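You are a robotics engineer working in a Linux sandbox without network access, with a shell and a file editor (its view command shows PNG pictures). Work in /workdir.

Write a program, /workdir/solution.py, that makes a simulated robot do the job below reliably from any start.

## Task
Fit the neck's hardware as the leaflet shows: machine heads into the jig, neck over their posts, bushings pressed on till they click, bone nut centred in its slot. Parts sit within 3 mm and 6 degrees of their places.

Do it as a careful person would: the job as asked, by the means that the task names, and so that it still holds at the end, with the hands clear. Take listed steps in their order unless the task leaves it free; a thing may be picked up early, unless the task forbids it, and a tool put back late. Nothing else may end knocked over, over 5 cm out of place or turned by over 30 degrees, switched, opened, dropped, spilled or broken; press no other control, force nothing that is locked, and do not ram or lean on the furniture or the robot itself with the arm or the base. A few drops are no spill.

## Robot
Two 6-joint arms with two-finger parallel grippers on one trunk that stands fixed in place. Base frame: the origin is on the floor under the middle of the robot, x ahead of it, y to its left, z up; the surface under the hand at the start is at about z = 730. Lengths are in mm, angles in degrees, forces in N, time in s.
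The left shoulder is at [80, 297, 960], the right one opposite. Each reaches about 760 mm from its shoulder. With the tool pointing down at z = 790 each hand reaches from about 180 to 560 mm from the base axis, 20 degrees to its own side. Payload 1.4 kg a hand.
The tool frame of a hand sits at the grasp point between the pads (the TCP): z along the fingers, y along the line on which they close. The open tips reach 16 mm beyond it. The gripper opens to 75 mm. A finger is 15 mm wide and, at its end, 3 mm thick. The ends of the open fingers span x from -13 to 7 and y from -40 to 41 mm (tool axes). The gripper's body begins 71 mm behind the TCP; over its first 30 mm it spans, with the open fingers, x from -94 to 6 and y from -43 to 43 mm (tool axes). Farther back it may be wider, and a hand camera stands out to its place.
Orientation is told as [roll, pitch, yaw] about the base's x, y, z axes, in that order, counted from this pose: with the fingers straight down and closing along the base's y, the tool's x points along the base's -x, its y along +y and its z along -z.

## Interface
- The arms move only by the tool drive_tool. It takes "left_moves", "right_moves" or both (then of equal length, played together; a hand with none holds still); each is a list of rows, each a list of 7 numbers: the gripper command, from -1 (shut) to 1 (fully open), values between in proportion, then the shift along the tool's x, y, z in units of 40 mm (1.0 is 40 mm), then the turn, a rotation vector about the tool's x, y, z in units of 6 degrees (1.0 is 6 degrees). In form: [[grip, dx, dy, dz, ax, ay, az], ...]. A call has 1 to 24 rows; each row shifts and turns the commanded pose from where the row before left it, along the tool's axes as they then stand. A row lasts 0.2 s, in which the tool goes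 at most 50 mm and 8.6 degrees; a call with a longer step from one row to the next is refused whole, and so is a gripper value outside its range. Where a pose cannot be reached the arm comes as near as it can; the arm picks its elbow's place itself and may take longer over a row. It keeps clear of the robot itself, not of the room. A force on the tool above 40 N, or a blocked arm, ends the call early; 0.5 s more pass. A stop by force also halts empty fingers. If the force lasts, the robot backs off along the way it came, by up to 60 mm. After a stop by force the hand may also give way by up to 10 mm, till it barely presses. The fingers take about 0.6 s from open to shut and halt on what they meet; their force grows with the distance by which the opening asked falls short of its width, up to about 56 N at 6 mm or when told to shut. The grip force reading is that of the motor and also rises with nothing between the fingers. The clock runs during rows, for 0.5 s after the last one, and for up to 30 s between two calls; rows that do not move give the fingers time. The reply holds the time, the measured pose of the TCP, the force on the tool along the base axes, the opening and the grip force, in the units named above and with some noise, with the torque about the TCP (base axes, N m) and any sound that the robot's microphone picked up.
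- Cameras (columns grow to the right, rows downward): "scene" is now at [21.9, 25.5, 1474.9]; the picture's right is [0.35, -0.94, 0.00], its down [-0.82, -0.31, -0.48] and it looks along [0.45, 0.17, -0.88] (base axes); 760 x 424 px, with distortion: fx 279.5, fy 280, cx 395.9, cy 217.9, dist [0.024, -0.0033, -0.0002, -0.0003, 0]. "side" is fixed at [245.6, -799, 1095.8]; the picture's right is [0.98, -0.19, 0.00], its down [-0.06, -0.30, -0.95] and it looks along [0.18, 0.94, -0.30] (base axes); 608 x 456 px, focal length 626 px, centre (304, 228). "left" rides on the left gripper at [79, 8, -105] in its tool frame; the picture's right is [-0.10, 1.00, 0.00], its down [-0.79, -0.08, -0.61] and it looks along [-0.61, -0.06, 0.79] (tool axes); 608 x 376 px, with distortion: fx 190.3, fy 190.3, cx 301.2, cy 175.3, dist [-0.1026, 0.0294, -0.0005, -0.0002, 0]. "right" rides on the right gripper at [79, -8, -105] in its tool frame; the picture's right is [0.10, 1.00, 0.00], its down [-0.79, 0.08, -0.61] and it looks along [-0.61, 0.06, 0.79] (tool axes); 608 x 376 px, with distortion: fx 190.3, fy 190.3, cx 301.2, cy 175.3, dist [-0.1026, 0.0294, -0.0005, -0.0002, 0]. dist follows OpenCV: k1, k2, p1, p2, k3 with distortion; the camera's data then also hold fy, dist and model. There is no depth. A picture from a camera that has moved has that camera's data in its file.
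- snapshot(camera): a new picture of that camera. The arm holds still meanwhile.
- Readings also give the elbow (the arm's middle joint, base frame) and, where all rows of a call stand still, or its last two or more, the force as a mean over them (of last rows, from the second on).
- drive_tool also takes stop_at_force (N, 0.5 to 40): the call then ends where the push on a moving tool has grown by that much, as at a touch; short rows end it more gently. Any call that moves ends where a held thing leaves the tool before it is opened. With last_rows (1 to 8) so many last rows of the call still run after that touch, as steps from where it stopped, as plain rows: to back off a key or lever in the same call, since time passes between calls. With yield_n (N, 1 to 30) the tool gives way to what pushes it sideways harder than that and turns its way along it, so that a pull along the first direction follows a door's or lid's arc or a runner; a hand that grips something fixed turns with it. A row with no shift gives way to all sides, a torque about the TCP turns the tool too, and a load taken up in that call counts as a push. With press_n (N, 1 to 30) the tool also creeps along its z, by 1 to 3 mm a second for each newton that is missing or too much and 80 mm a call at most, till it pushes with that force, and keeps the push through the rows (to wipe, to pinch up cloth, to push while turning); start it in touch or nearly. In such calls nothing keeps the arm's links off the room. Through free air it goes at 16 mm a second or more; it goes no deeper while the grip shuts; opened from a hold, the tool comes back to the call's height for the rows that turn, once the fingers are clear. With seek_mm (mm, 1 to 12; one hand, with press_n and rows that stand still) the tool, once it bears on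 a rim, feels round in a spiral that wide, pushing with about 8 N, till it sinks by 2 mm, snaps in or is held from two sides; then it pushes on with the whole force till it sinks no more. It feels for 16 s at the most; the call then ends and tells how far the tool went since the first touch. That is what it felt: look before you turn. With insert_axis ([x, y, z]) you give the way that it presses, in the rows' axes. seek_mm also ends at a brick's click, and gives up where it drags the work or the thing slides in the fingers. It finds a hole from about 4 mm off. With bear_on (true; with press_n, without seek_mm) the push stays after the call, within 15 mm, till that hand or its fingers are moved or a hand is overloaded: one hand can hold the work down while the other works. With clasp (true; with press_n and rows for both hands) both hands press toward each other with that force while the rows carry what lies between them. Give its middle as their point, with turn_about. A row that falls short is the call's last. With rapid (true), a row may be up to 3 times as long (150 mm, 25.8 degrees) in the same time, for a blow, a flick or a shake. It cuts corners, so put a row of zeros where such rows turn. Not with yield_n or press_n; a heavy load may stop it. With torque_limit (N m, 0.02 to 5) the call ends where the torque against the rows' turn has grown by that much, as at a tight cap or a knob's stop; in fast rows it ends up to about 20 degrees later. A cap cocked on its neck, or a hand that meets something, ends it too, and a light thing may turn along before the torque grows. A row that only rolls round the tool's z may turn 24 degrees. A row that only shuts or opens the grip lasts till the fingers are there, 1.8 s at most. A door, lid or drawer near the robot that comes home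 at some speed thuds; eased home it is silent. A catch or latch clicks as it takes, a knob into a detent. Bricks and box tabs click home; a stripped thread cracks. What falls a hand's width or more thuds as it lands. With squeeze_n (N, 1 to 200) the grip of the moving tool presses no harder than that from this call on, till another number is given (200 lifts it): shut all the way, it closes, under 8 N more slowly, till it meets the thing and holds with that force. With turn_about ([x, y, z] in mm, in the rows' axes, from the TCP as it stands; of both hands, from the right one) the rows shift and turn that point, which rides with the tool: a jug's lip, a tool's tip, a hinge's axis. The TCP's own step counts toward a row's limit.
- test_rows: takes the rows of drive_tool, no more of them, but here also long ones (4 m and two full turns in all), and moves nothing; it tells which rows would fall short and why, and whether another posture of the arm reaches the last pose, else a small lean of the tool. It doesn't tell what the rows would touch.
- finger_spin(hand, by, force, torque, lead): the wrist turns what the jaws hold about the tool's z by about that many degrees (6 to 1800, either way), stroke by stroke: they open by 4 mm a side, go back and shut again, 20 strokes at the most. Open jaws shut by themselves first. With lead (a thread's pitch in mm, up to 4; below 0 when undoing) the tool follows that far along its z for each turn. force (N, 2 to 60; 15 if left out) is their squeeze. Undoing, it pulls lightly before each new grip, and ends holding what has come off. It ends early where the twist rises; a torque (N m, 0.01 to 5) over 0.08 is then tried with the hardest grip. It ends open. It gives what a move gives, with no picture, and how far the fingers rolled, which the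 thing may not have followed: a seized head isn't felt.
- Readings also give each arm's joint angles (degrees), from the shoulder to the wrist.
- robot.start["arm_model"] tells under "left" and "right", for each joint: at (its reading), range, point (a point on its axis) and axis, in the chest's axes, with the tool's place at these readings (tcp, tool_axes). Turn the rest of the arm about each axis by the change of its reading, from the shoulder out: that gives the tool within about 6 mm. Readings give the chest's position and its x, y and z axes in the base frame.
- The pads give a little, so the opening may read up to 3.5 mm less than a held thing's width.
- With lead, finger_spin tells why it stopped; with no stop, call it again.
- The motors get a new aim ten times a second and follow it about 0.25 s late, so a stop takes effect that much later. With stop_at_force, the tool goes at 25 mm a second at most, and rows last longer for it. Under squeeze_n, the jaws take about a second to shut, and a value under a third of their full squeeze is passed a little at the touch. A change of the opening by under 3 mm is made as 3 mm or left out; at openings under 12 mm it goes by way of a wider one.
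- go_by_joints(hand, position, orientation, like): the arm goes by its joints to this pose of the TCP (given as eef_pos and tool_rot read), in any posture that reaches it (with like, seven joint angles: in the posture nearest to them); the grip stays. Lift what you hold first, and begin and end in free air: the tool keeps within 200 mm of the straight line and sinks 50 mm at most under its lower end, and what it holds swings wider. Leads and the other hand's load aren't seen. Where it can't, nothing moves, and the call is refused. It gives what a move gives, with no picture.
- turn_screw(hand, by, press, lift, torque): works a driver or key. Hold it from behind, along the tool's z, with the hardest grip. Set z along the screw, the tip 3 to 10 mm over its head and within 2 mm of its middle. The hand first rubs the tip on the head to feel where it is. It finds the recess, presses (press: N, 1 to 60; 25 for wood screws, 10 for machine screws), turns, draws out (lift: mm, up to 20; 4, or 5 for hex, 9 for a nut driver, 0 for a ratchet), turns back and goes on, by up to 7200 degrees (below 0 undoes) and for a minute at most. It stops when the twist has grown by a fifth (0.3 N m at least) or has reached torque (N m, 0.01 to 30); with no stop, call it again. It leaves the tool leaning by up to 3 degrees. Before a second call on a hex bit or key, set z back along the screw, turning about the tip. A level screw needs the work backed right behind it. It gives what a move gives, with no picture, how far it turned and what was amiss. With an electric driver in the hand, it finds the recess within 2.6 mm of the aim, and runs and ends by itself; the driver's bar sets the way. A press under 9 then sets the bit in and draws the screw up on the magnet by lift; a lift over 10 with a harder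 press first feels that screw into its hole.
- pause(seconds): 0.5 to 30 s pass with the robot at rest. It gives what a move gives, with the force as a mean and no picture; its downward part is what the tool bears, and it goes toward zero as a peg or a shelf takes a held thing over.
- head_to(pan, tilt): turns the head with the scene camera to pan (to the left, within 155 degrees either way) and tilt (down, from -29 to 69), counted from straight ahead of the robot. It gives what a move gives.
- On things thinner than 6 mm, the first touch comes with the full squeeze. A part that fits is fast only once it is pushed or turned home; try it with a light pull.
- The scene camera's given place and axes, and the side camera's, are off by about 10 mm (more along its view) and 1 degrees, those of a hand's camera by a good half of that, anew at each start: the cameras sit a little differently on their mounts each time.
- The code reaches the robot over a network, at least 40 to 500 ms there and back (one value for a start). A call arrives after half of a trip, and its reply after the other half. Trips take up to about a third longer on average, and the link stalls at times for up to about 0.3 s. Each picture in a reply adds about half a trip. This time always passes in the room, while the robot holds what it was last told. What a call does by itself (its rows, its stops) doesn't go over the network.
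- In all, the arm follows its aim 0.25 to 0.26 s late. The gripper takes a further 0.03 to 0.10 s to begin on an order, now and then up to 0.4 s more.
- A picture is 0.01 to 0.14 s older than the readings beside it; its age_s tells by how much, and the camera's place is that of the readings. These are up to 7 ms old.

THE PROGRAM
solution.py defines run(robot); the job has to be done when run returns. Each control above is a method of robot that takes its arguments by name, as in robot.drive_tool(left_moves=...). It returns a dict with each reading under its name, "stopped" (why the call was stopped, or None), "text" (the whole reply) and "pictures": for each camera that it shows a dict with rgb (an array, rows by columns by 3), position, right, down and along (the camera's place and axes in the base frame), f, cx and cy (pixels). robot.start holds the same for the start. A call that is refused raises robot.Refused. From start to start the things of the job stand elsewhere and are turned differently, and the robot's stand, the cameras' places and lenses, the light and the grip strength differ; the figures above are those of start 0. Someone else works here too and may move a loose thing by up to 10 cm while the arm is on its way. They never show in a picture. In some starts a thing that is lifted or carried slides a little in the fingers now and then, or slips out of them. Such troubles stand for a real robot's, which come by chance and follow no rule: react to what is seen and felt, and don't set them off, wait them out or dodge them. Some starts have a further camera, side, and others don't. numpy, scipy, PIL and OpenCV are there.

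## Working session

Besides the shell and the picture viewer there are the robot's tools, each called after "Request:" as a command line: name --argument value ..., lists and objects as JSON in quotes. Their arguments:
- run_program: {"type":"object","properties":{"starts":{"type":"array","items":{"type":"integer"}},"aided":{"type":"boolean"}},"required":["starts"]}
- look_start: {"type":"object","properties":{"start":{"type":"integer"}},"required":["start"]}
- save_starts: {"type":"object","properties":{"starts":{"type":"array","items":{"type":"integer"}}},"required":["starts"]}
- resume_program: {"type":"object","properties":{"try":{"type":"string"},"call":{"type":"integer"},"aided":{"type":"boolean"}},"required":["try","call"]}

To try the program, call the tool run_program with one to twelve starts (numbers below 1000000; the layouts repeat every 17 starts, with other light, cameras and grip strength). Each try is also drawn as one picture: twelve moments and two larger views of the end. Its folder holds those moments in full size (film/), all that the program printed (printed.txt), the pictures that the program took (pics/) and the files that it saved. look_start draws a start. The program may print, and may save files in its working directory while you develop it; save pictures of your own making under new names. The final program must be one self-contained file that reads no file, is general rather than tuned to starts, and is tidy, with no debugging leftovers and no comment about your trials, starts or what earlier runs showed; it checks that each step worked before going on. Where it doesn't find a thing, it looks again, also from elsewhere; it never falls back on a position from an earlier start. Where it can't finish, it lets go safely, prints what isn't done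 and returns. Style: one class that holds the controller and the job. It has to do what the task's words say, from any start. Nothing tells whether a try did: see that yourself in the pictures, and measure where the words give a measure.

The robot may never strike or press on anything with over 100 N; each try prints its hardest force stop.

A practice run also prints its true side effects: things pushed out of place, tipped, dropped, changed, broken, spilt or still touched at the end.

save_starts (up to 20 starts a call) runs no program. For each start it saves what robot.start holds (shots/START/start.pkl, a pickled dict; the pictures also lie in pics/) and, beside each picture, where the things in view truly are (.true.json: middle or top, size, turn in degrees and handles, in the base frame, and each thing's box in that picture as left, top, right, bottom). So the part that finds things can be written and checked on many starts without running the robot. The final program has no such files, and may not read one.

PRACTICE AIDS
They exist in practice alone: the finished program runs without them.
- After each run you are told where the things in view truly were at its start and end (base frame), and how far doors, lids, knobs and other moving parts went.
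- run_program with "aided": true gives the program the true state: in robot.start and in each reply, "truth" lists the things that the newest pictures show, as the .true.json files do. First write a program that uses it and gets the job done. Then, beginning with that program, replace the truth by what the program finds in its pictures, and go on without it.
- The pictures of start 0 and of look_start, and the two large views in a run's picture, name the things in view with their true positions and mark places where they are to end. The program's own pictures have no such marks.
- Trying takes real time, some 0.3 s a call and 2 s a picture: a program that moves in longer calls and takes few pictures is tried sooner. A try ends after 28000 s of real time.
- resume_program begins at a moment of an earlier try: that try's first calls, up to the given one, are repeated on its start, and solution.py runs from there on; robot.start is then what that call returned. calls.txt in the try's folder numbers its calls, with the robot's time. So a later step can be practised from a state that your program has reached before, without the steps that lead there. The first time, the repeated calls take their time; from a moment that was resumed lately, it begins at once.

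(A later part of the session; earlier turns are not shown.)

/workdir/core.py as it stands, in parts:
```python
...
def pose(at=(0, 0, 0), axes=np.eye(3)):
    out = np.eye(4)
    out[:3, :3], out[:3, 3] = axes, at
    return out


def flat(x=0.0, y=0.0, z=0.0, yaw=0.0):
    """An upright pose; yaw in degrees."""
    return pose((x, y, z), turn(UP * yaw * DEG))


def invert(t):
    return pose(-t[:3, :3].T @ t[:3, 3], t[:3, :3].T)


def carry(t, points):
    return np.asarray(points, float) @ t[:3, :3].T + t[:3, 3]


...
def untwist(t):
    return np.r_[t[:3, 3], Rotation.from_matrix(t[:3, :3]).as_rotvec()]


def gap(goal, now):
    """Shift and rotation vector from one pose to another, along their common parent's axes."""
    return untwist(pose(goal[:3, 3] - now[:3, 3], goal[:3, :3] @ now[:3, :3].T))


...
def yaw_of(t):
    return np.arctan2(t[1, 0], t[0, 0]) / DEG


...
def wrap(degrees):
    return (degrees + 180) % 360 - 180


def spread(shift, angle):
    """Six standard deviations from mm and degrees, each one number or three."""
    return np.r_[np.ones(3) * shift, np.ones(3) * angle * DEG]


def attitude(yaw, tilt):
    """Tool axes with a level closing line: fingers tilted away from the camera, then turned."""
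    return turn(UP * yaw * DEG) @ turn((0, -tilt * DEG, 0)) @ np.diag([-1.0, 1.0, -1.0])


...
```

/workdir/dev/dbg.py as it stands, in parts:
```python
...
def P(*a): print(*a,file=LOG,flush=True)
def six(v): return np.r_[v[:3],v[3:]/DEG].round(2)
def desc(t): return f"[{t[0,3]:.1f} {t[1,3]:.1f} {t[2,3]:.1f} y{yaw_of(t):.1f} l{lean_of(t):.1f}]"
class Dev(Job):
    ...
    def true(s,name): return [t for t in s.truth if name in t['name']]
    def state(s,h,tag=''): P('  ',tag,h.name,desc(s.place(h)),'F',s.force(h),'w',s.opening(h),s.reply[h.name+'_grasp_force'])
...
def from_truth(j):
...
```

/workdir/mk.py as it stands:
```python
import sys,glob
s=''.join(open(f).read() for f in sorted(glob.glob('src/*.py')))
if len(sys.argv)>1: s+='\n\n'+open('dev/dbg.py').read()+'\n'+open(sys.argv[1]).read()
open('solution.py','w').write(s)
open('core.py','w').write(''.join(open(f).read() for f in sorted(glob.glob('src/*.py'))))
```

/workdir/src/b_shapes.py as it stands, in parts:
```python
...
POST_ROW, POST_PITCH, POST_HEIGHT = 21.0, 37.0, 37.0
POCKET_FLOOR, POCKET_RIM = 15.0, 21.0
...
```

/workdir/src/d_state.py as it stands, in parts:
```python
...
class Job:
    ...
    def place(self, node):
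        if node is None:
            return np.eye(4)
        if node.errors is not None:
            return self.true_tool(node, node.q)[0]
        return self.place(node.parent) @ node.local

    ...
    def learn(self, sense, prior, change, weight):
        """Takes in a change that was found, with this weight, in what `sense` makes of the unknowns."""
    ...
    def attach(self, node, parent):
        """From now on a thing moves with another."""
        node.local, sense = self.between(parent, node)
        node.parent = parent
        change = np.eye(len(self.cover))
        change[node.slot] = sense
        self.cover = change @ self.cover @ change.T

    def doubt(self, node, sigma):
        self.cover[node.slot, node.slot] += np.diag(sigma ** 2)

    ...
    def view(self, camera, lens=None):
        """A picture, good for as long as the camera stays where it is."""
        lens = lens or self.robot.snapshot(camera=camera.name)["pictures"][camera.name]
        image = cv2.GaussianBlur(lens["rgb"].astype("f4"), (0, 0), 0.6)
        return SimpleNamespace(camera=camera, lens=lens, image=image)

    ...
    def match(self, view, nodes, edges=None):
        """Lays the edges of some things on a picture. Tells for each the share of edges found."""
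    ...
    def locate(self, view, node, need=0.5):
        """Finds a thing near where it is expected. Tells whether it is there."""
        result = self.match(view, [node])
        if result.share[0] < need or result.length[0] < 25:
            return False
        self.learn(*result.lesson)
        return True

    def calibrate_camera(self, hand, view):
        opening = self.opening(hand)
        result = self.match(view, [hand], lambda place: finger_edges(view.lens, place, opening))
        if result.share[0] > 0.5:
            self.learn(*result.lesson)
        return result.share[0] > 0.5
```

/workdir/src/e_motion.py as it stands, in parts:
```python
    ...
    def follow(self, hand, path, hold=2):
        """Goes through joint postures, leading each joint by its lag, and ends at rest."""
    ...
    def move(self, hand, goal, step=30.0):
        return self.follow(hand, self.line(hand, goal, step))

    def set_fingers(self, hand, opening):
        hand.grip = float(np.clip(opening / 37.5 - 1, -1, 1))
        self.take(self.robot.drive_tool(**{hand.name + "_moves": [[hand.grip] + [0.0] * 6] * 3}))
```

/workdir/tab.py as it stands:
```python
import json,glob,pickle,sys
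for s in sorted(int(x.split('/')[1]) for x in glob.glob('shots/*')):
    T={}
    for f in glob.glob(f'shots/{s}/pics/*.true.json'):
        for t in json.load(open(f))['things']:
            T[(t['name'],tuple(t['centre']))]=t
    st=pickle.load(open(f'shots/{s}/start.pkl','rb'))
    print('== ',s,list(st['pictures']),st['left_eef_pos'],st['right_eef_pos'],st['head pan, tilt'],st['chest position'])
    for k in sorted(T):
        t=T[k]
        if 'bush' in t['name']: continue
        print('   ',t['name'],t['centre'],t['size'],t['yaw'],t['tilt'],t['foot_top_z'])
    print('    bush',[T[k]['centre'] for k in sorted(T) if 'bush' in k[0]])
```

```bash
cd /workdir && python tab.py | cut -c1-150 | grep -v -e neck -e jig -e nut -e bush | head -150; ls runs/005_start0/im | head -60
```

```text
==  0 ['scene', 'right', 'left', 'side'] [348.4, 244.9, 955.1] [312.8, -107.5, 956.8] [20.6, 61.2] [0.0, 0.0, 960.1]
    bass machine head [363.0, -249.0, 750.0] [24.0, 50.0, 37.0] 171.0 18 [725.0, 775.0]
    bass machine head [370.0, -187.0, 757.0] [24.0, 50.0, 37.0] -88.0 0 [739.0, 776.0]
    bass machine head [370.0, -80.0, 757.0] [24.0, 50.0, 37.0] -86.0 0 [739.0, 776.0]
    green job board [394.0, 150.0, 741.0] [740.0, 330.0, 23.0] -90.0 0 [730.0, 753.0]
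    treble machine head [302.0, -215.0, 757.0] [24.0, 50.0, 37.0] -4.0 0 [739.0, 776.0]
    treble machine head [370.0, 26.0, 757.0] [24.0, 50.0, 37.0] -95.0 0 [739.0, 776.0]
    treble machine head [370.0, 77.0, 757.0] [24.0, 50.0, 37.0] -86.0 0 [739.0, 776.0]
==  1 ['scene', 'right', 'left', 'side'] [288.5, 169.5, 981.9] [260.6, -68.6, 987.0] [3.7, 58.1] [0.0, -0.0, 960.1]
    bass machine head [388.0, -233.0, 753.0] [24.0, 50.0, 37.0] 150.0 23 [726.0, 781.0]
    bass machine head [470.0, -135.0, 757.0] [24.0, 50.0, 37.0] -95.0 0 [739.0, 776.0]
    bass machine head [470.0, -80.0, 757.0] [24.0, 50.0, 37.0] -86.0 0 [739.0, 776.0]
    green job board [494.0, 150.0, 741.0] [740.0, 330.0, 23.0] -90.0 0 [730.0, 753.0]
    treble machine head [470.0, -29.0, 757.0] [24.0, 50.0, 37.0] -88.0 0 [739.0, 776.0]
    treble machine head [470.0, 26.0, 757.0] [24.0, 50.0, 37.0] -95.0 0 [739.0, 776.0]
    treble machine head [487.0, 79.0, 757.0] [24.0, 50.0, 37.0] -60.0 0 [739.0, 776.0]
==  2 ['scene', 'right', 'left', 'side'] [292.0, 165.8, 1016.3] [268.1, -63.6, 955.1] [18.4, 60.1] [-0.0, -0.0, 960.0]
    bass machine head [380.0, -220.0, 757.0] [24.0, 50.0, 37.0] 105.0 0 [739.0, 776.0]
    bass machine head [470.0, -80.0, 757.0] [24.0, 50.0, 37.0] -86.0 0 [739.0, 776.0]
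    bass machine head [476.0, -172.0, 757.0] [24.0, 50.0, 37.0] -81.0 0 [739.0, 776.0]
    green job board [494.0, 150.0, 741.0] [740.0, 330.0, 23.0] -90.0 0 [730.0, 753.0]
    treble machine head [470.0, -29.0, 757.0] [24.0, 50.0, 37.0] -88.0 0 [739.0, 776.0]
    treble machine head [470.0, 26.0, 757.0] [24.0, 50.0, 37.0] -95.0 0 [739.0, 776.0]
    treble machine head [470.0, 77.0, 757.0] [24.0, 50.0, 37.0] -86.0 0 [739.0, 776.0]
==  3 ['scene', 'right', 'left', 'side'] [314.8, 242.2, 954.8] [321.2, -81.1, 956.2] [21.2, 59.8] [0.1, 0.1, 960.0]
    bass machine head [397.0, -163.0, 757.0] [24.0, 50.0, 37.0] -9.0 0 [739.0, 776.0]
    bass machine head [458.0, -187.0, 748.0] [24.0, 50.0, 37.0] -86.0 0 [730.0, 767.0]
    bass machine head [482.0, -108.0, 757.0] [24.0, 50.0, 37.0] 173.0 0 [739.0, 776.0]
    green job board [494.0, 200.0, 741.0] [740.0, 330.0, 23.0] -90.0 0 [730.0, 753.0]
    treble machine head [470.0, 76.0, 757.0] [24.0, 50.0, 37.0] -95.0 0 [739.0, 776.0]
    treble machine head [470.0, 127.0, 757.0] [24.0, 50.0, 37.0] -86.0 0 [739.0, 776.0]
    treble machine head [489.0, -23.0, 757.0] [24.0, 50.0, 37.0] 127.0 0 [739.0, 776.0]
==  4 ['scene', 'right', 'left', 'side'] [355.2, 174.1, 956.1] [322.5, -78.8, 955.7] [0.1, 60.2] [0.2, -0.0, 960.1]
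    bass machine head [393.0, -227.0, 754.0] [24.0, 50.0, 37.0] 45.0 28 [729.0, 779.0]
    bass machine head [470.0, -80.0, 757.0] [24.0, 50.0, 37.0] -86.0 0 [739.0, 776.0]
    bass machine head [481.0, -233.0, 752.0] [24.0, 50.0, 37.0] 41.0 9 [730.0, 774.0]
    green job board [494.0, 150.0, 741.0] [740.0, 330.0, 23.0] -90.0 0 [730.0, 753.0]
    mailer [476.0, 150.0, 525.0] [176.0, 103.0, 3.0] -90.0 0 [524.0, 527.0]
    treble machine head [470.0, -29.0, 757.0] [24.0, 50.0, 37.0] -88.0 0 [739.0, 776.0]
    treble machine head [470.0, 26.0, 757.0] [24.0, 50.0, 37.0] -95.0 0 [739.0, 776.0]
    treble machine head [470.0, 77.0, 757.0] [24.0, 50.0, 37.0] -86.0 0 [739.0, 776.0]
==  5 ['scene', 'right', 'left', 'side'] [353.1, 177.9, 955.7] [316.5, -104.2, 955.7] [1.5, 61.0] [-0.0, -0.0, 960.1]
    bass machine head [416.0, -267.0, 757.0] [24.0, 50.0, 37.0] 98.0 0 [739.0, 776.0]
    bass machine head [420.0, -185.0, 757.0] [24.0, 50.0, 37.0] -95.0 0 [739.0, 776.0]
    bass machine head [420.0, -130.0, 757.0] [24.0, 50.0, 37.0] -86.0 0 [739.0, 776.0]
    green job board [444.0, 100.0, 741.0] [740.0, 330.0, 23.0] -90.0 0 [730.0, 753.0]
    treble machine head [420.0, -79.0, 757.0] [24.0, 50.0, 37.0] -88.0 0 [739.0, 776.0]
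    treble machine head [420.0, -24.0, 757.0] [24.0, 50.0, 37.0] -95.0 0 [739.0, 776.0]
    treble machine head [420.0, 27.0, 757.0] [24.0, 50.0, 37.0] -86.0 0 [739.0, 776.0]
==  6 ['scene', 'right', 'left', 'side'] [306.6, 127.8, 956.2] [307.6, -121.3, 956.2] [4.4, 50.9] [0.1, 0.1, 960.1]
    bass machine head [373.0, -286.0, 753.0] [24.0, 50.0, 37.0] 171.0 20 [726.0, 780.0]
    bass machine head [420.0, -186.0, 757.0] [24.0, 50.0, 37.0] -95.0 0 [739.0, 776.0]
    bass machine head [420.0, -130.0, 757.0] [24.0, 50.0, 37.0] -86.0 0 [739.0, 776.0]
    green job board [444.0, 100.0, 741.0] [740.0, 330.0, 23.0] -90.0 0 [730.0, 753.0]
    treble machine head [420.0, -79.0, 757.0] [24.0, 50.0, 37.0] -88.0 0 [739.0, 776.0]
    treble machine head [420.0, -24.0, 757.0] [24.0, 50.0, 37.0] -95.0 0 [739.0, 776.0]
    treble machine head [420.0, 27.0, 757.0] [24.0, 50.0, 37.0] -86.0 0 [739.0, 776.0]
==  7 ['scene', 'right', 'left', 'side'] [335.1, 255.7, 1000.9] [269.0, -51.3, 955.3] [14.1, 55.9] [-0.0, -0.1, 960.1]
    bass machine head [447.0, -193.0, 748.0] [24.0, 50.0, 37.0] -116.0 0 [730.0, 767.0]
    bass machine head [520.0, -137.0, 757.0] [24.0, 50.0, 37.0] -88.0 0 [739.0, 776.0]
    bass machine head [520.0, -30.0, 757.0] [24.0, 50.0, 37.0] -86.0 0 [739.0, 776.0]
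    green job board [544.0, 200.0, 741.0] [740.0, 330.0, 23.0] -90.0 0 [730.0, 753.0]
    treble machine head [498.0, 133.0, 757.0] [24.0, 50.0, 37.0] 166.0 0 [739.0, 776.0]
    treble machine head [520.0, 76.0, 757.0] [24.0, 50.0, 37.0] -95.0 0 [739.0, 776.0]
    treble machine head [537.0, 17.0, 757.0] [24.0, 50.0, 37.0] -80.0 0 [739.0, 776.0]
==  8 ['scene', 'right', 'left', 'side'] [334.8, 253.3, 954.8] [269.9, -50.1, 954.9] [13.5, 55.6] [-0.0, 0.1, 960.1]
    bass machine head [435.0, -141.0, 752.0] [24.0, 50.0, 37.0] -145.0 16 [727.0, 778.0]
    bass machine head [502.0, -115.0, 757.0] [24.0, 50.0, 37.0] -135.0 0 [739.0, 776.0]
    bass machine head [505.0, -41.0, 757.0] [24.0, 50.0, 37.0] -29.0 0 [739.0, 776.0]
    green job board [544.0, 250.0, 741.0] [740.0, 330.0, 23.0] -90.0 0 [730.0, 753.0]
    treble machine head [507.0, 181.0, 757.0] [24.0, 50.0, 37.0] 125.0 0 [739.0, 776.0]
    treble machine head [520.0, 126.0, 757.0] [24.0, 50.0, 37.0] -95.0 0 [739.0, 776.0]
    treble machine head [547.0, 57.0, 757.0] [24.0, 50.0, 37.0] -134.0 0 [739.0, 776.0]
==  9 ['scene', 'right', 'left', 'side'] [344.9, 197.7, 959.0] [305.5, -131.8, 1012.2] [10.9, 64.6] [0.1, -0.1, 959.9]
    bass machine head [280.0, -285.0, 753.0] [24.0, 50.0, 37.0] 172.0 21 [726.0, 780.0]
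    bass machine head [357.0, -235.0, 757.0] [24.0, 50.0, 37.0] -74.0 0 [739.0, 776.0]
    bass machine head [375.0, -135.0, 757.0] [24.0, 50.0, 37.0] 138.0 0 [739.0, 776.0]
    green job board [394.0, 100.0, 741.0] [740.0, 330.0, 23.0] -90.0 0 [730.0, 753.0]
    treble machine head [370.0, -79.0, 757.0] [24.0, 50.0, 37.0] -88.0 0 [739.0, 776.0]
    treble machine head [370.0, -24.0, 757.0] [24.0, 50.0, 37.0] -95.0 0 [739.0, 776.0]
    treble machine head [370.0, 27.0, 757.0] [24.0, 50.0, 37.0] -86.0 0 [739.0, 776.0]
==  10 ['scene', 'right', 'left', 'side'] [286.2, 175.6, 1012.9] [318.4, -97.7, 977.0] [6.2, 59.2] [0.0, 0.1, 959.9]
    bass machine head [377.0, -218.0, 757.0] [24.0, 50.0, 37.0] 83.0 0 [739.0, 776.0]
    bass machine head [420.0, -135.0, 757.0] [24.0, 50.0, 37.0] -95.0 0 [739.0, 776.0]
    bass machine head [420.0, -80.0, 757.0] [24.0, 50.0, 37.0] -86.0 0 [739.0, 776.0]
    green job board [444.0, 150.0, 741.0] [740.0, 330.0, 23.0] -90.0 0 [730.0, 753.0]
    treble machine head [420.0, -29.0, 757.0] [24.0, 50.0, 37.0] -88.0 0 [739.0, 776.0]
    treble machine head [420.0, 26.0, 757.0] [24.0, 50.0, 37.0] -95.0 0 [739.0, 776.0]
    treble machine head [420.0, 77.0, 757.0] [24.0, 50.0, 37.0] -86.0 0 [739.0, 776.0]
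==  11 ['scene', 'right', 'left', 'side'] [345.4, 188.4, 956.0] [316.5, -94.1, 956.0] [16.7, 63.4] [0.1, 0.2, 960.1]
    bass machine head [336.0, -268.0, 757.0] [24.0, 50.0, 37.0] 104.0 0 [739.0, 776.0]
    bass machine head [420.0, -186.0, 757.0] [24.0, 50.0, 37.0] -95.0 0 [739.0, 776.0]
    bass machine head [420.0, -130.0, 757.0] [24.0, 50.0, 37.0] -86.0 0 [739.0, 776.0]
    green job board [444.0, 100.0, 741.0] [740.0, 330.0, 23.0] -90.0 0 [730.0, 753.0]
    treble machine head [408.0, -75.0, 757.0] [24.0, 50.0, 37.0] 86.0 0 [739.0, 776.0]
    treble machine head [420.0, -24.0, 757.0] [24.0, 50.0, 37.0] -95.0 0 [739.0, 776.0]
    treble machine head [435.0, 45.0, 757.0] [24.0, 50.0, 37.0] 80.0 0 [739.0, 776.0]
==  12 ['scene', 'right', 'left', 'side'] [288.7, 268.3, 1009.8] [268.5, 8.4, 957.3] [17.3, 62.8] [-0.1, 0.2, 959.8]
    bass machine head [285.0, -96.0, 757.0] [24.0, 50.0, 37.0] -90.0 0 [739.0, 776.0]
    bass machine head [381.0, -141.0, 752.0] [24.0, 50.0, 37.0] -176.0 17 [727.0, 777.0]
    bass machine head [388.0, -39.0, 757.0] [24.0, 50.0, 37.0] -123.0 0 [739.0, 776.0]
    green job board [394.0, 250.0, 741.0] [740.0, 330.0, 23.0] -90.0 0 [730.0, 753.0]
    treble machine head [370.0, 126.0, 757.0] [24.0, 50.0, 37.0] -95.0 0 [739.0, 776.0]
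    treble machine head [370.0, 177.0, 757.0] [24.0, 50.0, 37.0] -86.0 0 [739.0, 776.0]
    treble machine head [401.0, 35.0, 757.0] [24.0, 50.0, 37.0] -144.0 0 [739.0, 776.0]
==  13 ['scene', 'right', 'left', 'side'] [254.2, 471.2, 995.5] [311.8, -120.1, 986.5] [13.9, 60.0] [-0.2, -0.1, 960.0]
    bass machine head [394.0, -270.0, 757.0] [24.0, 50.0, 37.0] 144.0 0 [739.0, 776.0]
    bass machine head [470.0, -130.0, 757.0] [24.0, 50.0, 37.0] -86.0 0 [739.0, 776.0]
    bass machine head [473.0, -196.0, 757.0] [24.0, 50.0, 37.0] -128.0 0 [739.0, 776.0]
    green job board [494.0, 100.0, 741.0] [740.0, 330.0, 23.0] -90.0 0 [730.0, 753.0]
    treble machine head [470.0, -79.0, 757.0] [24.0, 50.0, 37.0] -88.0 0 [739.0, 776.0]
    treble machine head [470.0, -24.0, 757.0] [24.0, 50.0, 37.0] -95.0 0 [739.0, 776.0]
    treble machine head [470.0, 27.0, 757.0] [24.0, 50.0, 37.0] -86.0 0 [739.0, 776.0]
==  14 ['scene', 'right', 'left', 'side'] [355.9, 174.6, 957.0] [299.9, -146.4, 982.5] [-1.8, 59.6] [0.1, -0.1, 960.2]
    bass machine head [382.0, -285.0, 753.0] [24.0, 50.0, 37.0] 150.0 21 [726.0, 780.0]
    bass machine head [470.0, -130.0, 757.0] [24.0, 50.0, 37.0] -86.0 0 [739.0, 776.0]
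    bass machine head [474.0, -226.0, 757.0] [24.0, 50.0, 37.0] -95.0 0 [739.0, 776.0]
    green job board [494.0, 100.0, 741.0] [740.0, 330.0, 23.0] -90.0 0 [730.0, 753.0]
    treble machine head [470.0, -79.0, 757.0] [24.0, 50.0, 37.0] -88.0 0 [739.0, 776.0]
    treble machine head [470.0, -24.0, 757.0] [24.0, 50.0, 37.0] -95.0 0 [739.0, 776.0]
    treble machine head [470.0, 27.0, 757.0] [24.0, 50.0, 37.0] -86.0 0 [739.0, 776.0]
==  15 ['scene', 'right', 'left', 'side'] [281.4, 278.6, 975.1] [269.7, -33.0, 955.6] [10.3, 54.6] [0.0, -0.0, 960.1]
    bass machine head [440.0, -115.0, 757.0] [24.0, 50.0, 37.0] -131.0 0 [739.0, 776.0]
    bass machine head [520.0, 20.0, 757.0] [24.0, 50.0, 37.0] -86.0 0 [739.0, 776.0]
    bass machine head [537.0, -75.0, 757.0] [24.0, 50.0, 37.0] -84.0 0 [739.0, 776.0]
    green job board [544.0, 250.0, 741.0] [740.0, 330.0, 23.0] -90.0 0 [730.0, 753.0]
    treble machine head [520.0, 71.0, 757.0] [24.0, 50.0, 37.0] -88.0 0 [739.0, 776.0]
    treble machine head [520.0, 126.0, 757.0] [24.0, 50.0, 37.0] -95.0 0 [739.0, 776.0]
    treble machine head [520.0, 177.0, 757.0] [24.0, 50.0, 37.0] -86.0 0 [739.0, 776.0]
==  16 ['scene', 'right', 'left', 'side'] [281.2, 437.3, 999.3] [301.2, -140.1, 1015.1] [-7.7, 59.5] [-0.2, 0.2, 960.0]
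    bass machine head [366.0, -320.0, 757.0] [24.0, 50.0, 37.0] 134.0 0 [739.0, 776.0]
    bass machine head [467.0, -329.0, 752.0] [24.0, 50.0, 37.0] 3.0 10 [730.0, 775.0]
    bass machine head [470.0, -180.0, 757.0] [24.0, 50.0, 37.0] -86.0 0 [739.0, 776.0]
    green job board [494.0, 50.0, 741.0] [740.0, 330.0, 23.0] -90.0 0 [730.0, 753.0]
    treble machine head [458.0, -272.0, 757.0] [24.0, 50.0, 37.0] -97.0 0 [739.0, 776.0]
    treble machine head [470.0, -74.0, 757.0] [24.0, 50.0, 37.0] -95.0 0 [739.0, 776.0]
    treble machine head [470.0, -23.0, 757.0] [24.0, 50.0, 37.0] -86.0 0 [739.0, 776.0]
000_jig.png
001_jig.png
002_jig.png
003_jig.png
004_jig.png
005_jig.png
006_jig.png
007_jig.png
008_head.png
009_head.png
010_head.png
011_head.png
012_head.png
013_head.png
014_head.png
015_head.png
016_head.png
017_head.png
018_head.png
019_head.png
020_head.png
021_head.png
022_head.png
023_stock.png
024_stock.png
025_stock.png
026_stock.png
027_stock.png
028_stock.png
029_stock.png
030_stock.png
031_stock.png
032_.png
033_bush.png
034_bush.png
035_bush.png
036_nut.png
037_nut.png
038_nut.png
039_cradle.png
040_cradle.png
041_cradle.png
042_heel.png
043_heel.png
044_heel.png
045_neck.png
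046_neck.png
047_neck.png
048_wide.png
049_grip.png
050_grip.png
051_grip.png
052_grip.png
```

View /workdir/runs/010_start0/im/005.jpg

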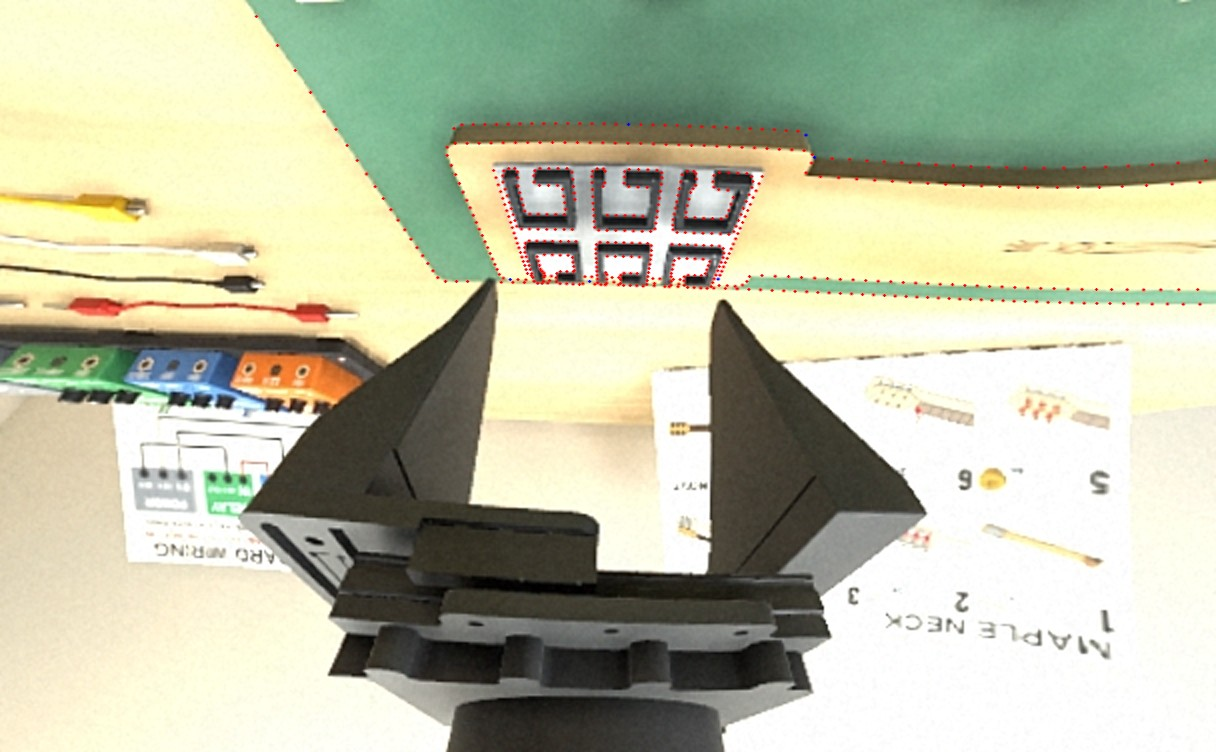

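```bash
cd /workdir && cat > dev/x2.py <<'E'
def script(j):
    from_truth(j);h=j.right
    for hand in j.hands:
        v=j.view(hand.camera,j.robot.start['pictures'][hand.name]);P(j.calibrate_camera(hand,v),six(untwist(hand.camera.local)))
    def look(*more):
        v=j.view(h.camera);r=j.match(v,[j.board,j.jig,j.neck])
        if r.lesson is not None: j.learn(*r.lesson)
        for t in more: j.locate(v,t,.4)
        return v
    def tr(t):
        c=carry(j.place(t),[16,.4*t.shaft,18.5]);T=min(j.true('machine'),key=lambda q:np.linalg.norm(np.array(q['centre'])-c))
        P('     est',c,desc(j.place(t)),'true',T['centre'],T['yaw'],T['tilt'],T['foot_top_z'],'jig',[(q['centre'],q['yaw']) for q in j.true('jig')],desc(j.jig.local))
    heads=[t for t in j.heads if abs(t.local[0,3]+24)<25 and abs(t.local[2,3])<1.5 and abs(wrap(yaw_of(t.local)-(0 if t.shaft<0 else 180)))<15]
    slots={5:[-1,0,1],-5:[-1,0,1]}
    for t,tilt in zip(heads,[20,10,20,25]):
        sl=slots[t.shaft].pop(0)
        seat=flat(POST_ROW*-np.sign(t.shaft),sl*POST_PITCH,POCKET_FLOOR,0 if t.shaft<0 else 180)
        j.set_fingers(h,36)
        def grasp(up):
            p=j.place(t);R=attitude(15+wrap(yaw_of(p)-yaw_of(seat)),tilt)
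            return pose(carry(p,[0,0,28+up])-R[:,2]*8,R)
        P('HEAD',t.name,desc(t.local))
        j.move(h,flat(0,0,70)@grasp(0));look(t);tr(t)
        j.move(h,grasp(20),15);look(t);tr(t)
        j.move(h,grasp(0),5);look(t);tr(t);P('   err',six(gap(grasp(0),j.place(h))))
        j.move(h,grasp(0),5);look(t);tr(t);P('   err',six(gap(grasp(0),j.place(h))))
        j.attach(t,h);P('  in hand',t.local[:3,3])
        j.set_fingers(h,0);j.state(h,'shut')
        j.doubt(t,spread(.7,1.5));look(t);tr(t);P('  in hand',t.local[:3,3])
        j.move(h,flat(0,0,50)@j.place(h),10);j.state(h,'lifted');j.doubt(t,spread(.3,1));look(t);tr(t);P('  in hand',t.local[:3,3])
        def goal(up): return j.place(j.jig)@flat(0,0,up)@seat@invert(t.local)
        def err(): P('   off',six(untwist(invert(j.place(j.jig)@seat)@j.place(t))))
        j.move(h,goal(45));look(t);tr(t);err()
        j.move(h,goal(14),8);look(t);tr(t);err()
        j.move(h,goal(9),5);look(t);tr(t);err()
        j.move(h,goal(9),5);look(t);tr(t);err()
        j.move(h,goal(-1),3);j.state(h,'down');j.doubt(t,spread(.2,1));look(t);tr(t);err()
        j.move(h,goal(-8),3);j.state(h,'down2');j.doubt(t,spread(.2,1));look(t);tr(t);err()
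        j.follow(h,[h.q]);j.attach(t,j.jig)
        j.set_fingers(h,24);j.doubt(t,spread(.5,1));look(t);tr(t);err()
        j.move(h,flat(0,0,50)@j.place(h),10);look(t);tr(t);err()
E
python mk.py dev/x2.py
```

```text
(no output)
```

Request:
run_program --starts '[0]' --aided true

```text
start 0: the program ran to its end; ended at 169 s after 120 calls; force stops 0; side effects: none; picture: runs/011_start0/film.png
truly, at the start (base frame, mm): maple guitar neck middle [276.0, 147.0, 765.0], turned -90.0 degrees; treble machine head middle [370.0, 77.0, 757.0], turned -86.0 degrees; treble machine head middle [370.0, 26.0, 757.0], turned -95.0 degrees; treble machine head middle [302.0, -215.0, 757.0], turned -4.0 degrees; bass machine head middle [370.0, -80.0, 757.0], turned -86.0 degrees; bass machine head middle [363.0, -249.0, 750.0], turned 171.0 degrees; bass machine head middle [370.0, -187.0, 757.0], turned -88.0 degrees; bone string nut middle [373.0, 270.0, 752.0], turned -90.0 degrees; brass bushing middle [352.0, 212.0, 752.0], turned 90.0 degrees; brass bushing middle [352.0, 172.0, 752.0], turned 90.0 degrees; brass bushing middle [352.0, 132.0, 752.0], turned 90.0 degrees; brass bushing middle [394.0, 212.0, 752.0], turned 90.0 degrees; brass bushing middle [394.0, 172.0, 752.0], turned 90.0 degrees; brass bushing middle [394.0, 132.0, 752.0], turned 90.0 degrees; green job board middle [394.0, 150.0, 741.0], turned -90.0 degrees; headstock jig middle [490.0, 156.0, 758.0], turned -90.0 degrees
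truly, at the end (base frame, mm): maple guitar neck middle [276.0, 147.0, 765.0], turned -90.0 degrees; treble machine head middle [454.0, -132.0, 772.0], turned -90.0 degrees; treble machine head middle [453.0, -95.0, 772.0], turned -91.0 degrees; treble machine head middle [302.0, -215.0, 757.0], turned -4.0 degrees; bass machine head middle [527.0, -132.0, 772.0], turned -91.0 degrees; bass machine head middle [362.0, -249.0, 750.0], turned 171.0 degrees; bass machine head middle [528.0, -95.0, 772.0], turned -90.0 degrees; bone string nut middle [373.0, 270.0, 752.0], turned -90.0 degrees; brass bushing middle [352.0, 212.0, 752.0], turned 90.0 degrees; brass bushing middle [352.0, 172.0, 752.0], turned 90.0 degrees; brass bushing middle [352.0, 132.0, 752.0], turned 90.0 degrees; brass bushing middle [394.0, 212.0, 752.0], turned 90.0 degrees; brass bushing middle [394.0, 172.0, 752.0], turned 90.0 degrees; brass bushing middle [394.0, 132.0, 752.0], turned 90.0 degrees; green job board middle [394.0, 150.0, 741.0], turned -90.0 degrees; headstock jig middle [490.0, 156.0, 758.0], turned -90.0 degrees
```

```bash
cd /workdir && cat runs/011_start0/log.txt | cut -c1-190 | sed -n 1,125p
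```

```text
VIEW 0 left t=0.0 call=0 cpu=0 [348.4 244.9 955.2 y179.7 l179.3]
   match ['left'] [1.] [278.] surp 2.3 [-4.49  0.41 -9.3  -0.13 -0.1   0.07]
True [ 83.63   5.5  -96.58 -28.15 -31.32  91.66]
VIEW 1 right t=0.0 call=0 cpu=0 [312.7 -107.5 956.9 y-179.2 l179.0]
   match ['right'] [0.97] [282.] surp 2.5 [14.07  0.24 -7.88 -0.09  0.42  0.03]
True [ 66.83  -7.57 -96.14 -30.69 -28.07  80.92]
HEAD treb [-8.2 -69.9 0.0 y-176.0 l0.0]
VIEW 2 right t=4.9 call=3 cpu=1 [384.0 79.4 842.4 y-161.2 l160.0]
   match ['board', 'jig', 'neck'] [1.   1.   0.07] [ 373. 2526.  333.] surp 1.3 [-1.45 12.32  7.78  1.79 -0.66  1.03]
   match ['treb'] [0.83] [189.] surp 1.0 [-0.04  0.05 -0.65  0.37 -1.05 -0.27]
     est [370.35  77.17 757.19] [385.9 80.1 738.4 y-176.3 l1.1] true [370.0, 77.0, 757.0] -86.0 0 [739.0, 776.0] jig [([490.0, 156.0, 758.0], -90.0)] [96.0 -243.1 0.0 y0.1 l0.0]
VIEW 3 right t=8.2 call=5 cpu=2 [381.7 75.1 791.0 y-161.5 l160.7]
   match ['board', 'jig', 'neck'] [1. 1. 0.] [ 238. 2274.  271.] surp 1.7 [-0.95  1.31 -0.05  0.02 -0.01  0.05]
   match ['treb'] [0.7] [233.] surp 0.7 [ 0.21 -0.04 -0.23  0.22 -0.72  0.1 ]
     est [370.23  77.14 757.07] [385.5 80.0 738.1 y-176.1 l1.8] true [370.0, 77.0, 757.0] -86.0 0 [739.0, 776.0] jig [([490.0, 156.0, 758.0], -90.0)] [95.9 -243.1 -0.0 y0.1 l0.0]
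VIEW 4 right t=11.5 call=7 cpu=3 [383.0 76.2 770.0 y-161.1 l160.3]
   match ['board', 'jig', 'neck'] [1.   0.98 0.  ] [ 115. 1717.  259.] surp 0.9 [-0.59  0.42  0.02  0.01 -0.02 -0.01]
   match ['treb'] [0.58] [248.] surp 0.6 [ 0.2  -0.01  0.06 -0.25 -0.1   0.08]
     est [370.16  77.05 757.17] [385.4 80.0 738.2 y-176.1 l1.8] true [370.0, 77.0, 757.0] -86.0 0 [739.0, 776.0] jig [([490.0, 156.0, 758.0], -90.0)] [95.9 -243.1 0.0 y0.1 l0.0]
   err [-0.    3.49  3.66  0.26 -0.22  0.15]
VIEW 5 right t=13.9 call=9 cpu=3 [383.4 78.7 773.6 y-160.9 l160.2]
   match ['board', 'jig', 'neck'] [1.   0.99 0.  ] [ 123. 1722.  273.] surp 0.8 [ 0.32 -0.18 -0.02 -0.    0.01 -0.06]
   match ['treb'] [0.62] [247.] surp 0.4 [ 0.07  0.13  0.11  0.   -0.04  0.05]
     est [370.1   77.   757.29] [385.3 80.0 738.3 y-176.0 l1.9] true [370.0, 77.0, 757.0] -86.0 0 [739.0, 776.0] jig [([490.0, 156.0, 758.0], -90.0)] [95.9 -243.1 0.0 y0.1 l0.0]
   err [ 0.47  0.34  0.16  0.18 -0.14 -0.1 ]
  in hand [ 9.72  0.32 34.06]
   shut right [383.3 78.9 773.5 y-160.9 l160.2] F [-1.7 -1.1 -1.4] w 4.7 56.1
VIEW 6 right t=16.1 call=11 cpu=4 [383.3 78.9 773.5 y-160.9 l160.2]
   match ['board', 'jig', 'neck'] [1.   0.99 0.  ] [ 123. 1766.  273.] surp 0.8 [ 0.08 -0.14 -0.06  0.01  0.03 -0.03]
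   match ['treb'] [0.63] [227.] surp 0.3 [ 0.07  0.06 -0.09 -0.25 -0.37  0.14]
     est [370.24  76.91 757.29] [385.3 80.0 738.2 y-175.9 l2.2] true [370.0, 77.0, 758.0] -86.0 0 [739.0, 776.0] jig [([490.0, 156.0, 758.0], -90.0)] [95.9 -243.1 0.0 y0.1 l0.0]
  in hand [ 9.82  0.28 34.12]
   lifted right [381.8 76.9 817.7 y-160.7 l161.0] F [ 1.4  1.4 -0.1] w 4.7 55.7
VIEW 7 right t=19.5 call=13 cpu=4 [381.8 76.9 817.7 y-160.7 l161.0]
   match ['board', 'jig', 'neck'] [1.   1.   0.15] [ 322. 2511.  404.] surp 1.4 [ 0.57  0.11  0.43  0.05 -0.03  0.01]
   match ['treb'] [0.55] [227.] surp 0.6 [ 0.15  0.15  0.24 -0.4  -0.1   0.1 ]
     est [367.98  74.25 801.51] [382.8 77.2 782.2 y-175.8 l3.1] true [368.0, 74.0, 801.0] -86.0 1 [783.0, 820.0] jig [([490.0, 156.0, 758.0], -90.0)] [96.0 -243.1 -0.0 y0.1 l0.0]
  in hand [ 9.92  0.17 33.8 ]
VIEW 8 right t=23.2 call=15 cpu=5 [464.2 -132.9 831.1 y-164.9 l158.5]
   match ['board', 'jig', 'neck'] [1.   0.98 0.  ] [ 453. 2114.    0.] surp 2.1 [-4.4  -4.4  -5.07 -0.76  0.02  0.19]
   match ['treb'] [0.43] [222.] surp 0.5 [ 0.08 -0.08  0.04 -0.15 -0.32  0.17]
     est [ 454.95 -131.3   816.04] [470.7 -129.1 797.4 y179.8 l1.0] true [455.0, -131.0, 816.0] -91.0 2 [797.0, 835.0] jig [] [95.9 -243.0 -0.0 y0.1 l0.0]
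   off [-1.79 -0.93 43.36 -0.69 -0.73 -0.28]
VIEW 9 right t=26.0 call=17 cpu=5 [462.2 -132.6 799.4 y-164.7 l158.6]
   match ['board', 'jig', 'neck'] [1.   0.96 0.  ] [ 438. 2019.    0.] surp 1.2 [-0.95 -0.15 -0.81 -0.12 -0.05  0.1 ]
   match ['treb'] [0.51] [196.] surp 0.9 [-0.12 -0.07  0.04  0.13  0.03 -0.09]
     est [ 450.21 -134.22  783.35] [466.0 -132.4 764.7 y179.7 l0.7] true [450.0, -134.0, 783.0] -91.0 2 [764.0, 803.0] jig [] [95.8 -243.0 -0.0 y0.0 l0.0]
   off [ 2.82  2.41 10.7   0.49 -0.53 -0.3 ]
VIEW 10 right t=28.3 call=19 cpu=6 [464.3 -131.6 795.7 y-164.7 l158.4]
   match ['board', 'jig', 'neck'] [1.   0.94 0.  ] [ 437. 2034.    0.] surp 1.6 [-0.    0.55  0.26  0.08  0.01 -0.05]
   match ['treb'] [0.49] [203.] surp 0.5 [-0.08 -0.01 -0.12  0.14 -0.13 -0.08]
     est [ 452.15 -133.5   779.44] [468.0 -131.7 760.8 y179.9 l0.7] true [452.0, -134.0, 779.0] -90.0 2 [760.0, 799.0] jig [] [95.8 -243.0 -0.0 y0.0 l0.0]
   off [ 0.78  1.7   6.82  0.59 -0.44 -0.14]
VIEW 11 right t=30.3 call=21 cpu=6 [463.4 -131.4 795.8 y-164.7 l158.1]
   match ['board', 'jig', 'neck'] [1.   0.97 0.  ] [ 418. 1974.    0.] surp 1.1 [ 0.35 -0.3   0.12 -0.02 -0.04 -0.02]
   match ['treb'] [0.45] [202.] surp 0.6 [-0.08 -0.02  0.05 -0.2  -0.   -0.06]
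     est [ 450.89 -132.6   779.1 ] [466.8 -130.6 760.5 y180.0 l0.3] true [451.0, -133.0, 779.0] -90.0 2 [760.0, 799.0] jig [] [95.8 -243.0 -0.0 y0.0 l0.0]
   off [ 1.99  0.57  6.54 -0.07 -0.29 -0.04]
   down right [464.7 -130.6 788.6 y-164.7 l158.1] F [-0.6 -0.2  1.6] w 4.7 55.8
VIEW 12 right t=32.8 call=23 cpu=7 [464.7 -130.6 788.6 y-164.7 l158.1]
   match ['board', 'jig', 'neck'] [1.   0.96 0.  ] [ 398. 1974.    0.] surp 1.4 [-0.13 -0.26 -0.59 -0.08 -0.07  0.  ]
   match ['treb'] [0.59] [215.] surp 0.4 [ 0.03  0.05  0.09 -0.12 -0.24 -0.22]
     est [ 452.56 -131.93  772.39] [468.4 -129.9 753.8 y179.8 l0.5] true [452.0, -132.0, 772.0] -90.0 3 [753.0, 792.0] jig [] [95.8 -243.0 -0.0 y0.0 l0.0]
   off [ 0.44 -0.07 -0.23 -0.2  -0.5  -0.26]
   down2 right [465.3 -130.3 788.2 y-164.4 l158.0] F [-1.6 -0.7  6.4] w 4.7 56.1
VIEW 13 right t=35.5 call=25 cpu=7 [465.3 -130.3 788.2 y-164.4 l158.0]
   match ['board', 'jig', 'neck'] [1.   0.97 0.  ] [ 398. 1960.    0.] surp 1.3 [ 0.14 -0.07 -0.54 -0.02  0.01 -0.02]
   match ['treb'] [0.56] [212.] surp 0.6 [ 0.06  0.04 -0.04 -0.66 -0.16  0.  ]
     est [ 453.05 -131.99  772.23] [468.9 -129.7 753.6 y-179.9 l1.0] true [453.0, -132.0, 772.0] -90.0 3 [752.0, 792.0] jig [] [95.9 -243.0 -0.0 y0.0 l0.0]
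   off [-0.03 -0.3  -0.36 -0.82 -0.48  0.05]
VIEW 14 right t=39.0 call=28 cpu=7 [465.5 -129.9 789.2 y-164.4 l157.9]
   match ['board', 'jig', 'neck'] [1.   0.96 0.  ] [ 398. 1892.    0.] surp 1.3 [ 0.17  0.13  0.4   0.01 -0.02  0.  ]
   match ['treb'] [0.5] [253.] surp 1.5 [-0.17  0.25 -0.07  1.18 -1.43  0.18]
     est [ 453.57 -131.46  772.75] [468.9 -129.5 753.7 y-179.7 l1.9] true [454.0, -132.0, 772.0] -90.0 0 [754.0, 791.0] jig [] [95.9 -243.0 -0.0 y0.0 l0.0]
   off [-0.08 -0.51 -0.25  0.36 -1.87  0.3 ]
VIEW 15 right t=42.2 call=30 cpu=8 [465.7 -130.6 839.9 y-164.3 l157.6]
   match ['board', 'jig', 'neck'] [1.   0.95 0.  ] [ 448. 2227.    0.] surp 1.0 [ 0.48 -0.92 -0.64 -0.13  0.07 -0.04]
   match ['treb'] [0.73] [202.] surp 0.7 [-0.07  0.13 -0.17  0.19 -0.24 -0.17]
     est [ 453.68 -131.46  772.67] [469.0 -129.6 753.6 y-179.8 l2.2] true [454.0, -132.0, 772.0] -90.0 0 [754.0, 791.0] jig [] [95.9 -243.0 -0.0 y0.0 l0.0]
   off [-0.13 -0.41 -0.4   0.56 -2.09  0.15]
HEAD treb [-7.9 -123.4 0.0 y175.0 l0.0]
VIEW 16 right t=47.0 call=33 cpu=8 [382.7 27.4 845.8 y-169.4 l169.9]
   match ['board', 'jig', 'neck'] [1.   0.98 0.25] [ 478. 1900.   70.] surp 1.9 [ 0.67 -1.42 -0.98  0.18  0.19 -0.09]
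   match ['treb'] [0.92] [165.] surp 1.0 [ 0.55 -0.41 -0.43  0.54 -0.19 -0.8 ]
     est [369.59  26.81 757.14] [385.6 27.0 738.6 y174.2 l0.6] true [370.0, 26.0, 757.0] -95.0 0 [739.0, 776.0] jig [([490.0, 156.0, 758.0], -90.0)] [95.9 -243.0 -0.0 y0.0 l0.0]
VIEW 17 right t=50.4 call=35 cpu=9 [383.8 26.8 791.8 y-170.6 l170.4]
   match ['board', 'jig', 'neck'] [1.   0.97 0.  ] [ 290. 2032.    0.] surp 1.0 [-0.87  0.35  0.34  0.13  0.04  0.11]
   match ['treb'] [0.68] [214.] surp 0.7 [ 0.1  -0.1   0.08  0.27 -0.43  0.21]
     est [369.65  26.88 757.3 ] [385.6 27.1 738.6 y174.4 l1.0] true [370.0, 26.0, 757.0] -95.0 0 [739.0, 776.0] jig [([490.0, 156.0, 758.0], -90.0)] [95.9 -243.0 -0.0 y0.0 l0.0]
VIEW 18 right t=53.5 call=37 cpu=10 [384.0 27.1 774.3 y-170.7 l170.1]
   match ['board', 'jig', 'neck'] [1.   0.97 0.  ] [ 260. 2029.  204.] surp 1.2 [-0.58  0.44  0.04 -0.01 -0.02  0.06]
   match ['treb'] [0.77] [250.] surp 1.2 [ 0.01 -0.03 -0.08  0.12 -0.8   0.3 ]
     est [369.8   26.83 757.41] [385.4 27.1 738.5 y174.7 l1.6] true [370.0, 26.0, 757.0] -95.0 0 [739.0, 776.0] jig [([490.0, 156.0, 758.0], -90.0)] [95.9 -243.0 -0.0 y0.0 l0.0]
   err [ 0.38  0.51  0.17 -0.1  -0.09  0.4 ]
VIEW 19 right t=55.4 call=39 cpu=10 [385.3 27.9 776.6 y-170.4 l170.0]
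   match ['board', 'jig', 'neck'] [1.   0.97 0.  ] [ 255. 2070.  179.] surp 1.6 [-0.59  0.16 -0.12  0.05  0.04  0.06]
   match ['treb'] [0.69] [250.] surp 0.8 [-0.1  -0.03 -0.08  0.07 -0.29  0.14]
     est [369.91  26.82 757.4 ] [385.5 27.1 738.4 y174.8 l1.9] true [370.0, 26.0, 757.0] -95.0 0 [739.0, 776.0] jig [([490.0, 156.0, 758.0], -90.0)] [95.8 -243.0 0.0 y0.0 l0.0]
   err [-0.81 -0.53 -2.55 -0.16 -0.02  0.27]
  in hand [ 7.06 -0.74 37.76]
   shut right [385.9 27.2 776.9 y-170.5 l170.0] F [-0.9 -0.3  1. ] w 4.5 55.7
VIEW 20 right t=57.5 call=41 cpu=11 [385.9 27.2 776.9 y-170.5 l170.0]
   match ['board', 'jig', 'neck'] [1.   0.98 0.  ] [ 206. 2170.  180.] surp 1.1 [ 0.03 -0.1   0.09  0.04  0.04 -0.05]
   match ['treb'] [0.68] [224.] surp 1.1 [ 0.17 -0.6  -0.25  0.34 -0.62  0.9 ]
     est [370.26  26.69 757.41] [385.6 27.1 738.3 y175.7 l2.6] true [370.0, 26.0, 758.0] -95.0 0 [739.0, 776.0] jig [([490.0, 156.0, 758.0], -90.0)] [95.8 -243.0 0.0 y0.0 l0.0]
  in hand [ 7.13 -0.13 37.98]
   lifted right [385.8 26.4 825.1 y-170.5 l170.2] F [ 1.7  0.9 -1. ] w 4.5 56.2
VIEW 21 right t=60.8 call=43 cpu=11 [385.8 26.4 825.1 y-170.5 l170.2]
   match ['board', 'jig', 'neck'] [0.99 0.98 0.  ] [ 448. 2078.   42.] surp 1.0 [ 0.61 -0.17  0.26  0.11 -0.04  0.01]
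   match ['treb'] [0.63] [217.] surp 0.6 [ 0.08 -0.17 -0.19 -0.33 -0.46  0.35]
     est [369.51  26.04 805.6 ] [384.6 26.6 786.3 y176.0 l3.2] true [369.0, 25.0, 805.0] -95.0 0 [787.0, 824.0] jig [([490.0, 156.0, 758.0], -90.0)] [95.8 -243.0 0.0 y0.0 l0.0]
  in hand [ 7.2   0.04 38.15]
VIEW 22 right t=63.8 call=45 cpu=12 [470.8 -95.9 836.2 y-167.2 l167.0]
   match ['board', 'jig', 'neck'] [1.   0.98 0.  ] [ 478. 2235.    0.] surp 1.4 [-2.18  0.04 -0.97 -0.12  0.03  0.14]
   match ['treb'] [0.47] [210.] surp 0.9 [ 0.11 -0.05 -0.22  0.48 -0.3   0.01]
     est [457.71 -97.18 816.21] [473.7 -95.4 797.6 y179.3 l0.3] true [457.0, -98.0, 816.0] -91.0 3 [796.0, 836.0] jig [([490.0, 156.0, 758.0], -90.0)] [95.8 -243.0 0.0 y0.0 l0.0]
   off [-4.81  2.4  43.62  0.19 -0.25 -0.71]
VIEW 23 right t=66.7 call=47 cpu=13 [466.3 -97.6 805.1 y-166.6 l167.1]
   match ['board', 'jig', 'neck'] [1.   0.96 0.  ] [ 497. 2172.    0.] surp 0.8 [-0.61 -0.03 -0.69 -0.08 -0.02  0.02]
   match ['treb'] [0.57] [213.] surp 0.6 [ 0.1   0.02 -0.05  0.54 -0.3   0.  ]
     est [452.16 -98.62 785.06] [468.0 -96.9 766.4 y179.9 l1.0] true [452.0, -99.0, 785.0] -91.0 3 [765.0, 805.0] jig [([490.0, 156.0, 758.0], -90.0)] [95.9 -243.0 0.0 y0.0 l0.0]
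   off [ 0.89  3.87 12.36  0.84 -0.58 -0.07]
VIEW 24 right t=69.2 call=49 cpu=13 [467.3 -96.0 801.7 y-166.8 l166.4]
   match ['board', 'jig', 'neck'] [1.   0.95 0.  ] [ 484. 2220.    0.] surp 0.7 [-0.15  0.07  0.18  0.06  0.02 -0.01]
   match ['treb'] [0.65] [203.] surp 0.6 [ 0.05 -0.   -0.15  0.31 -0.13  0.01]
```

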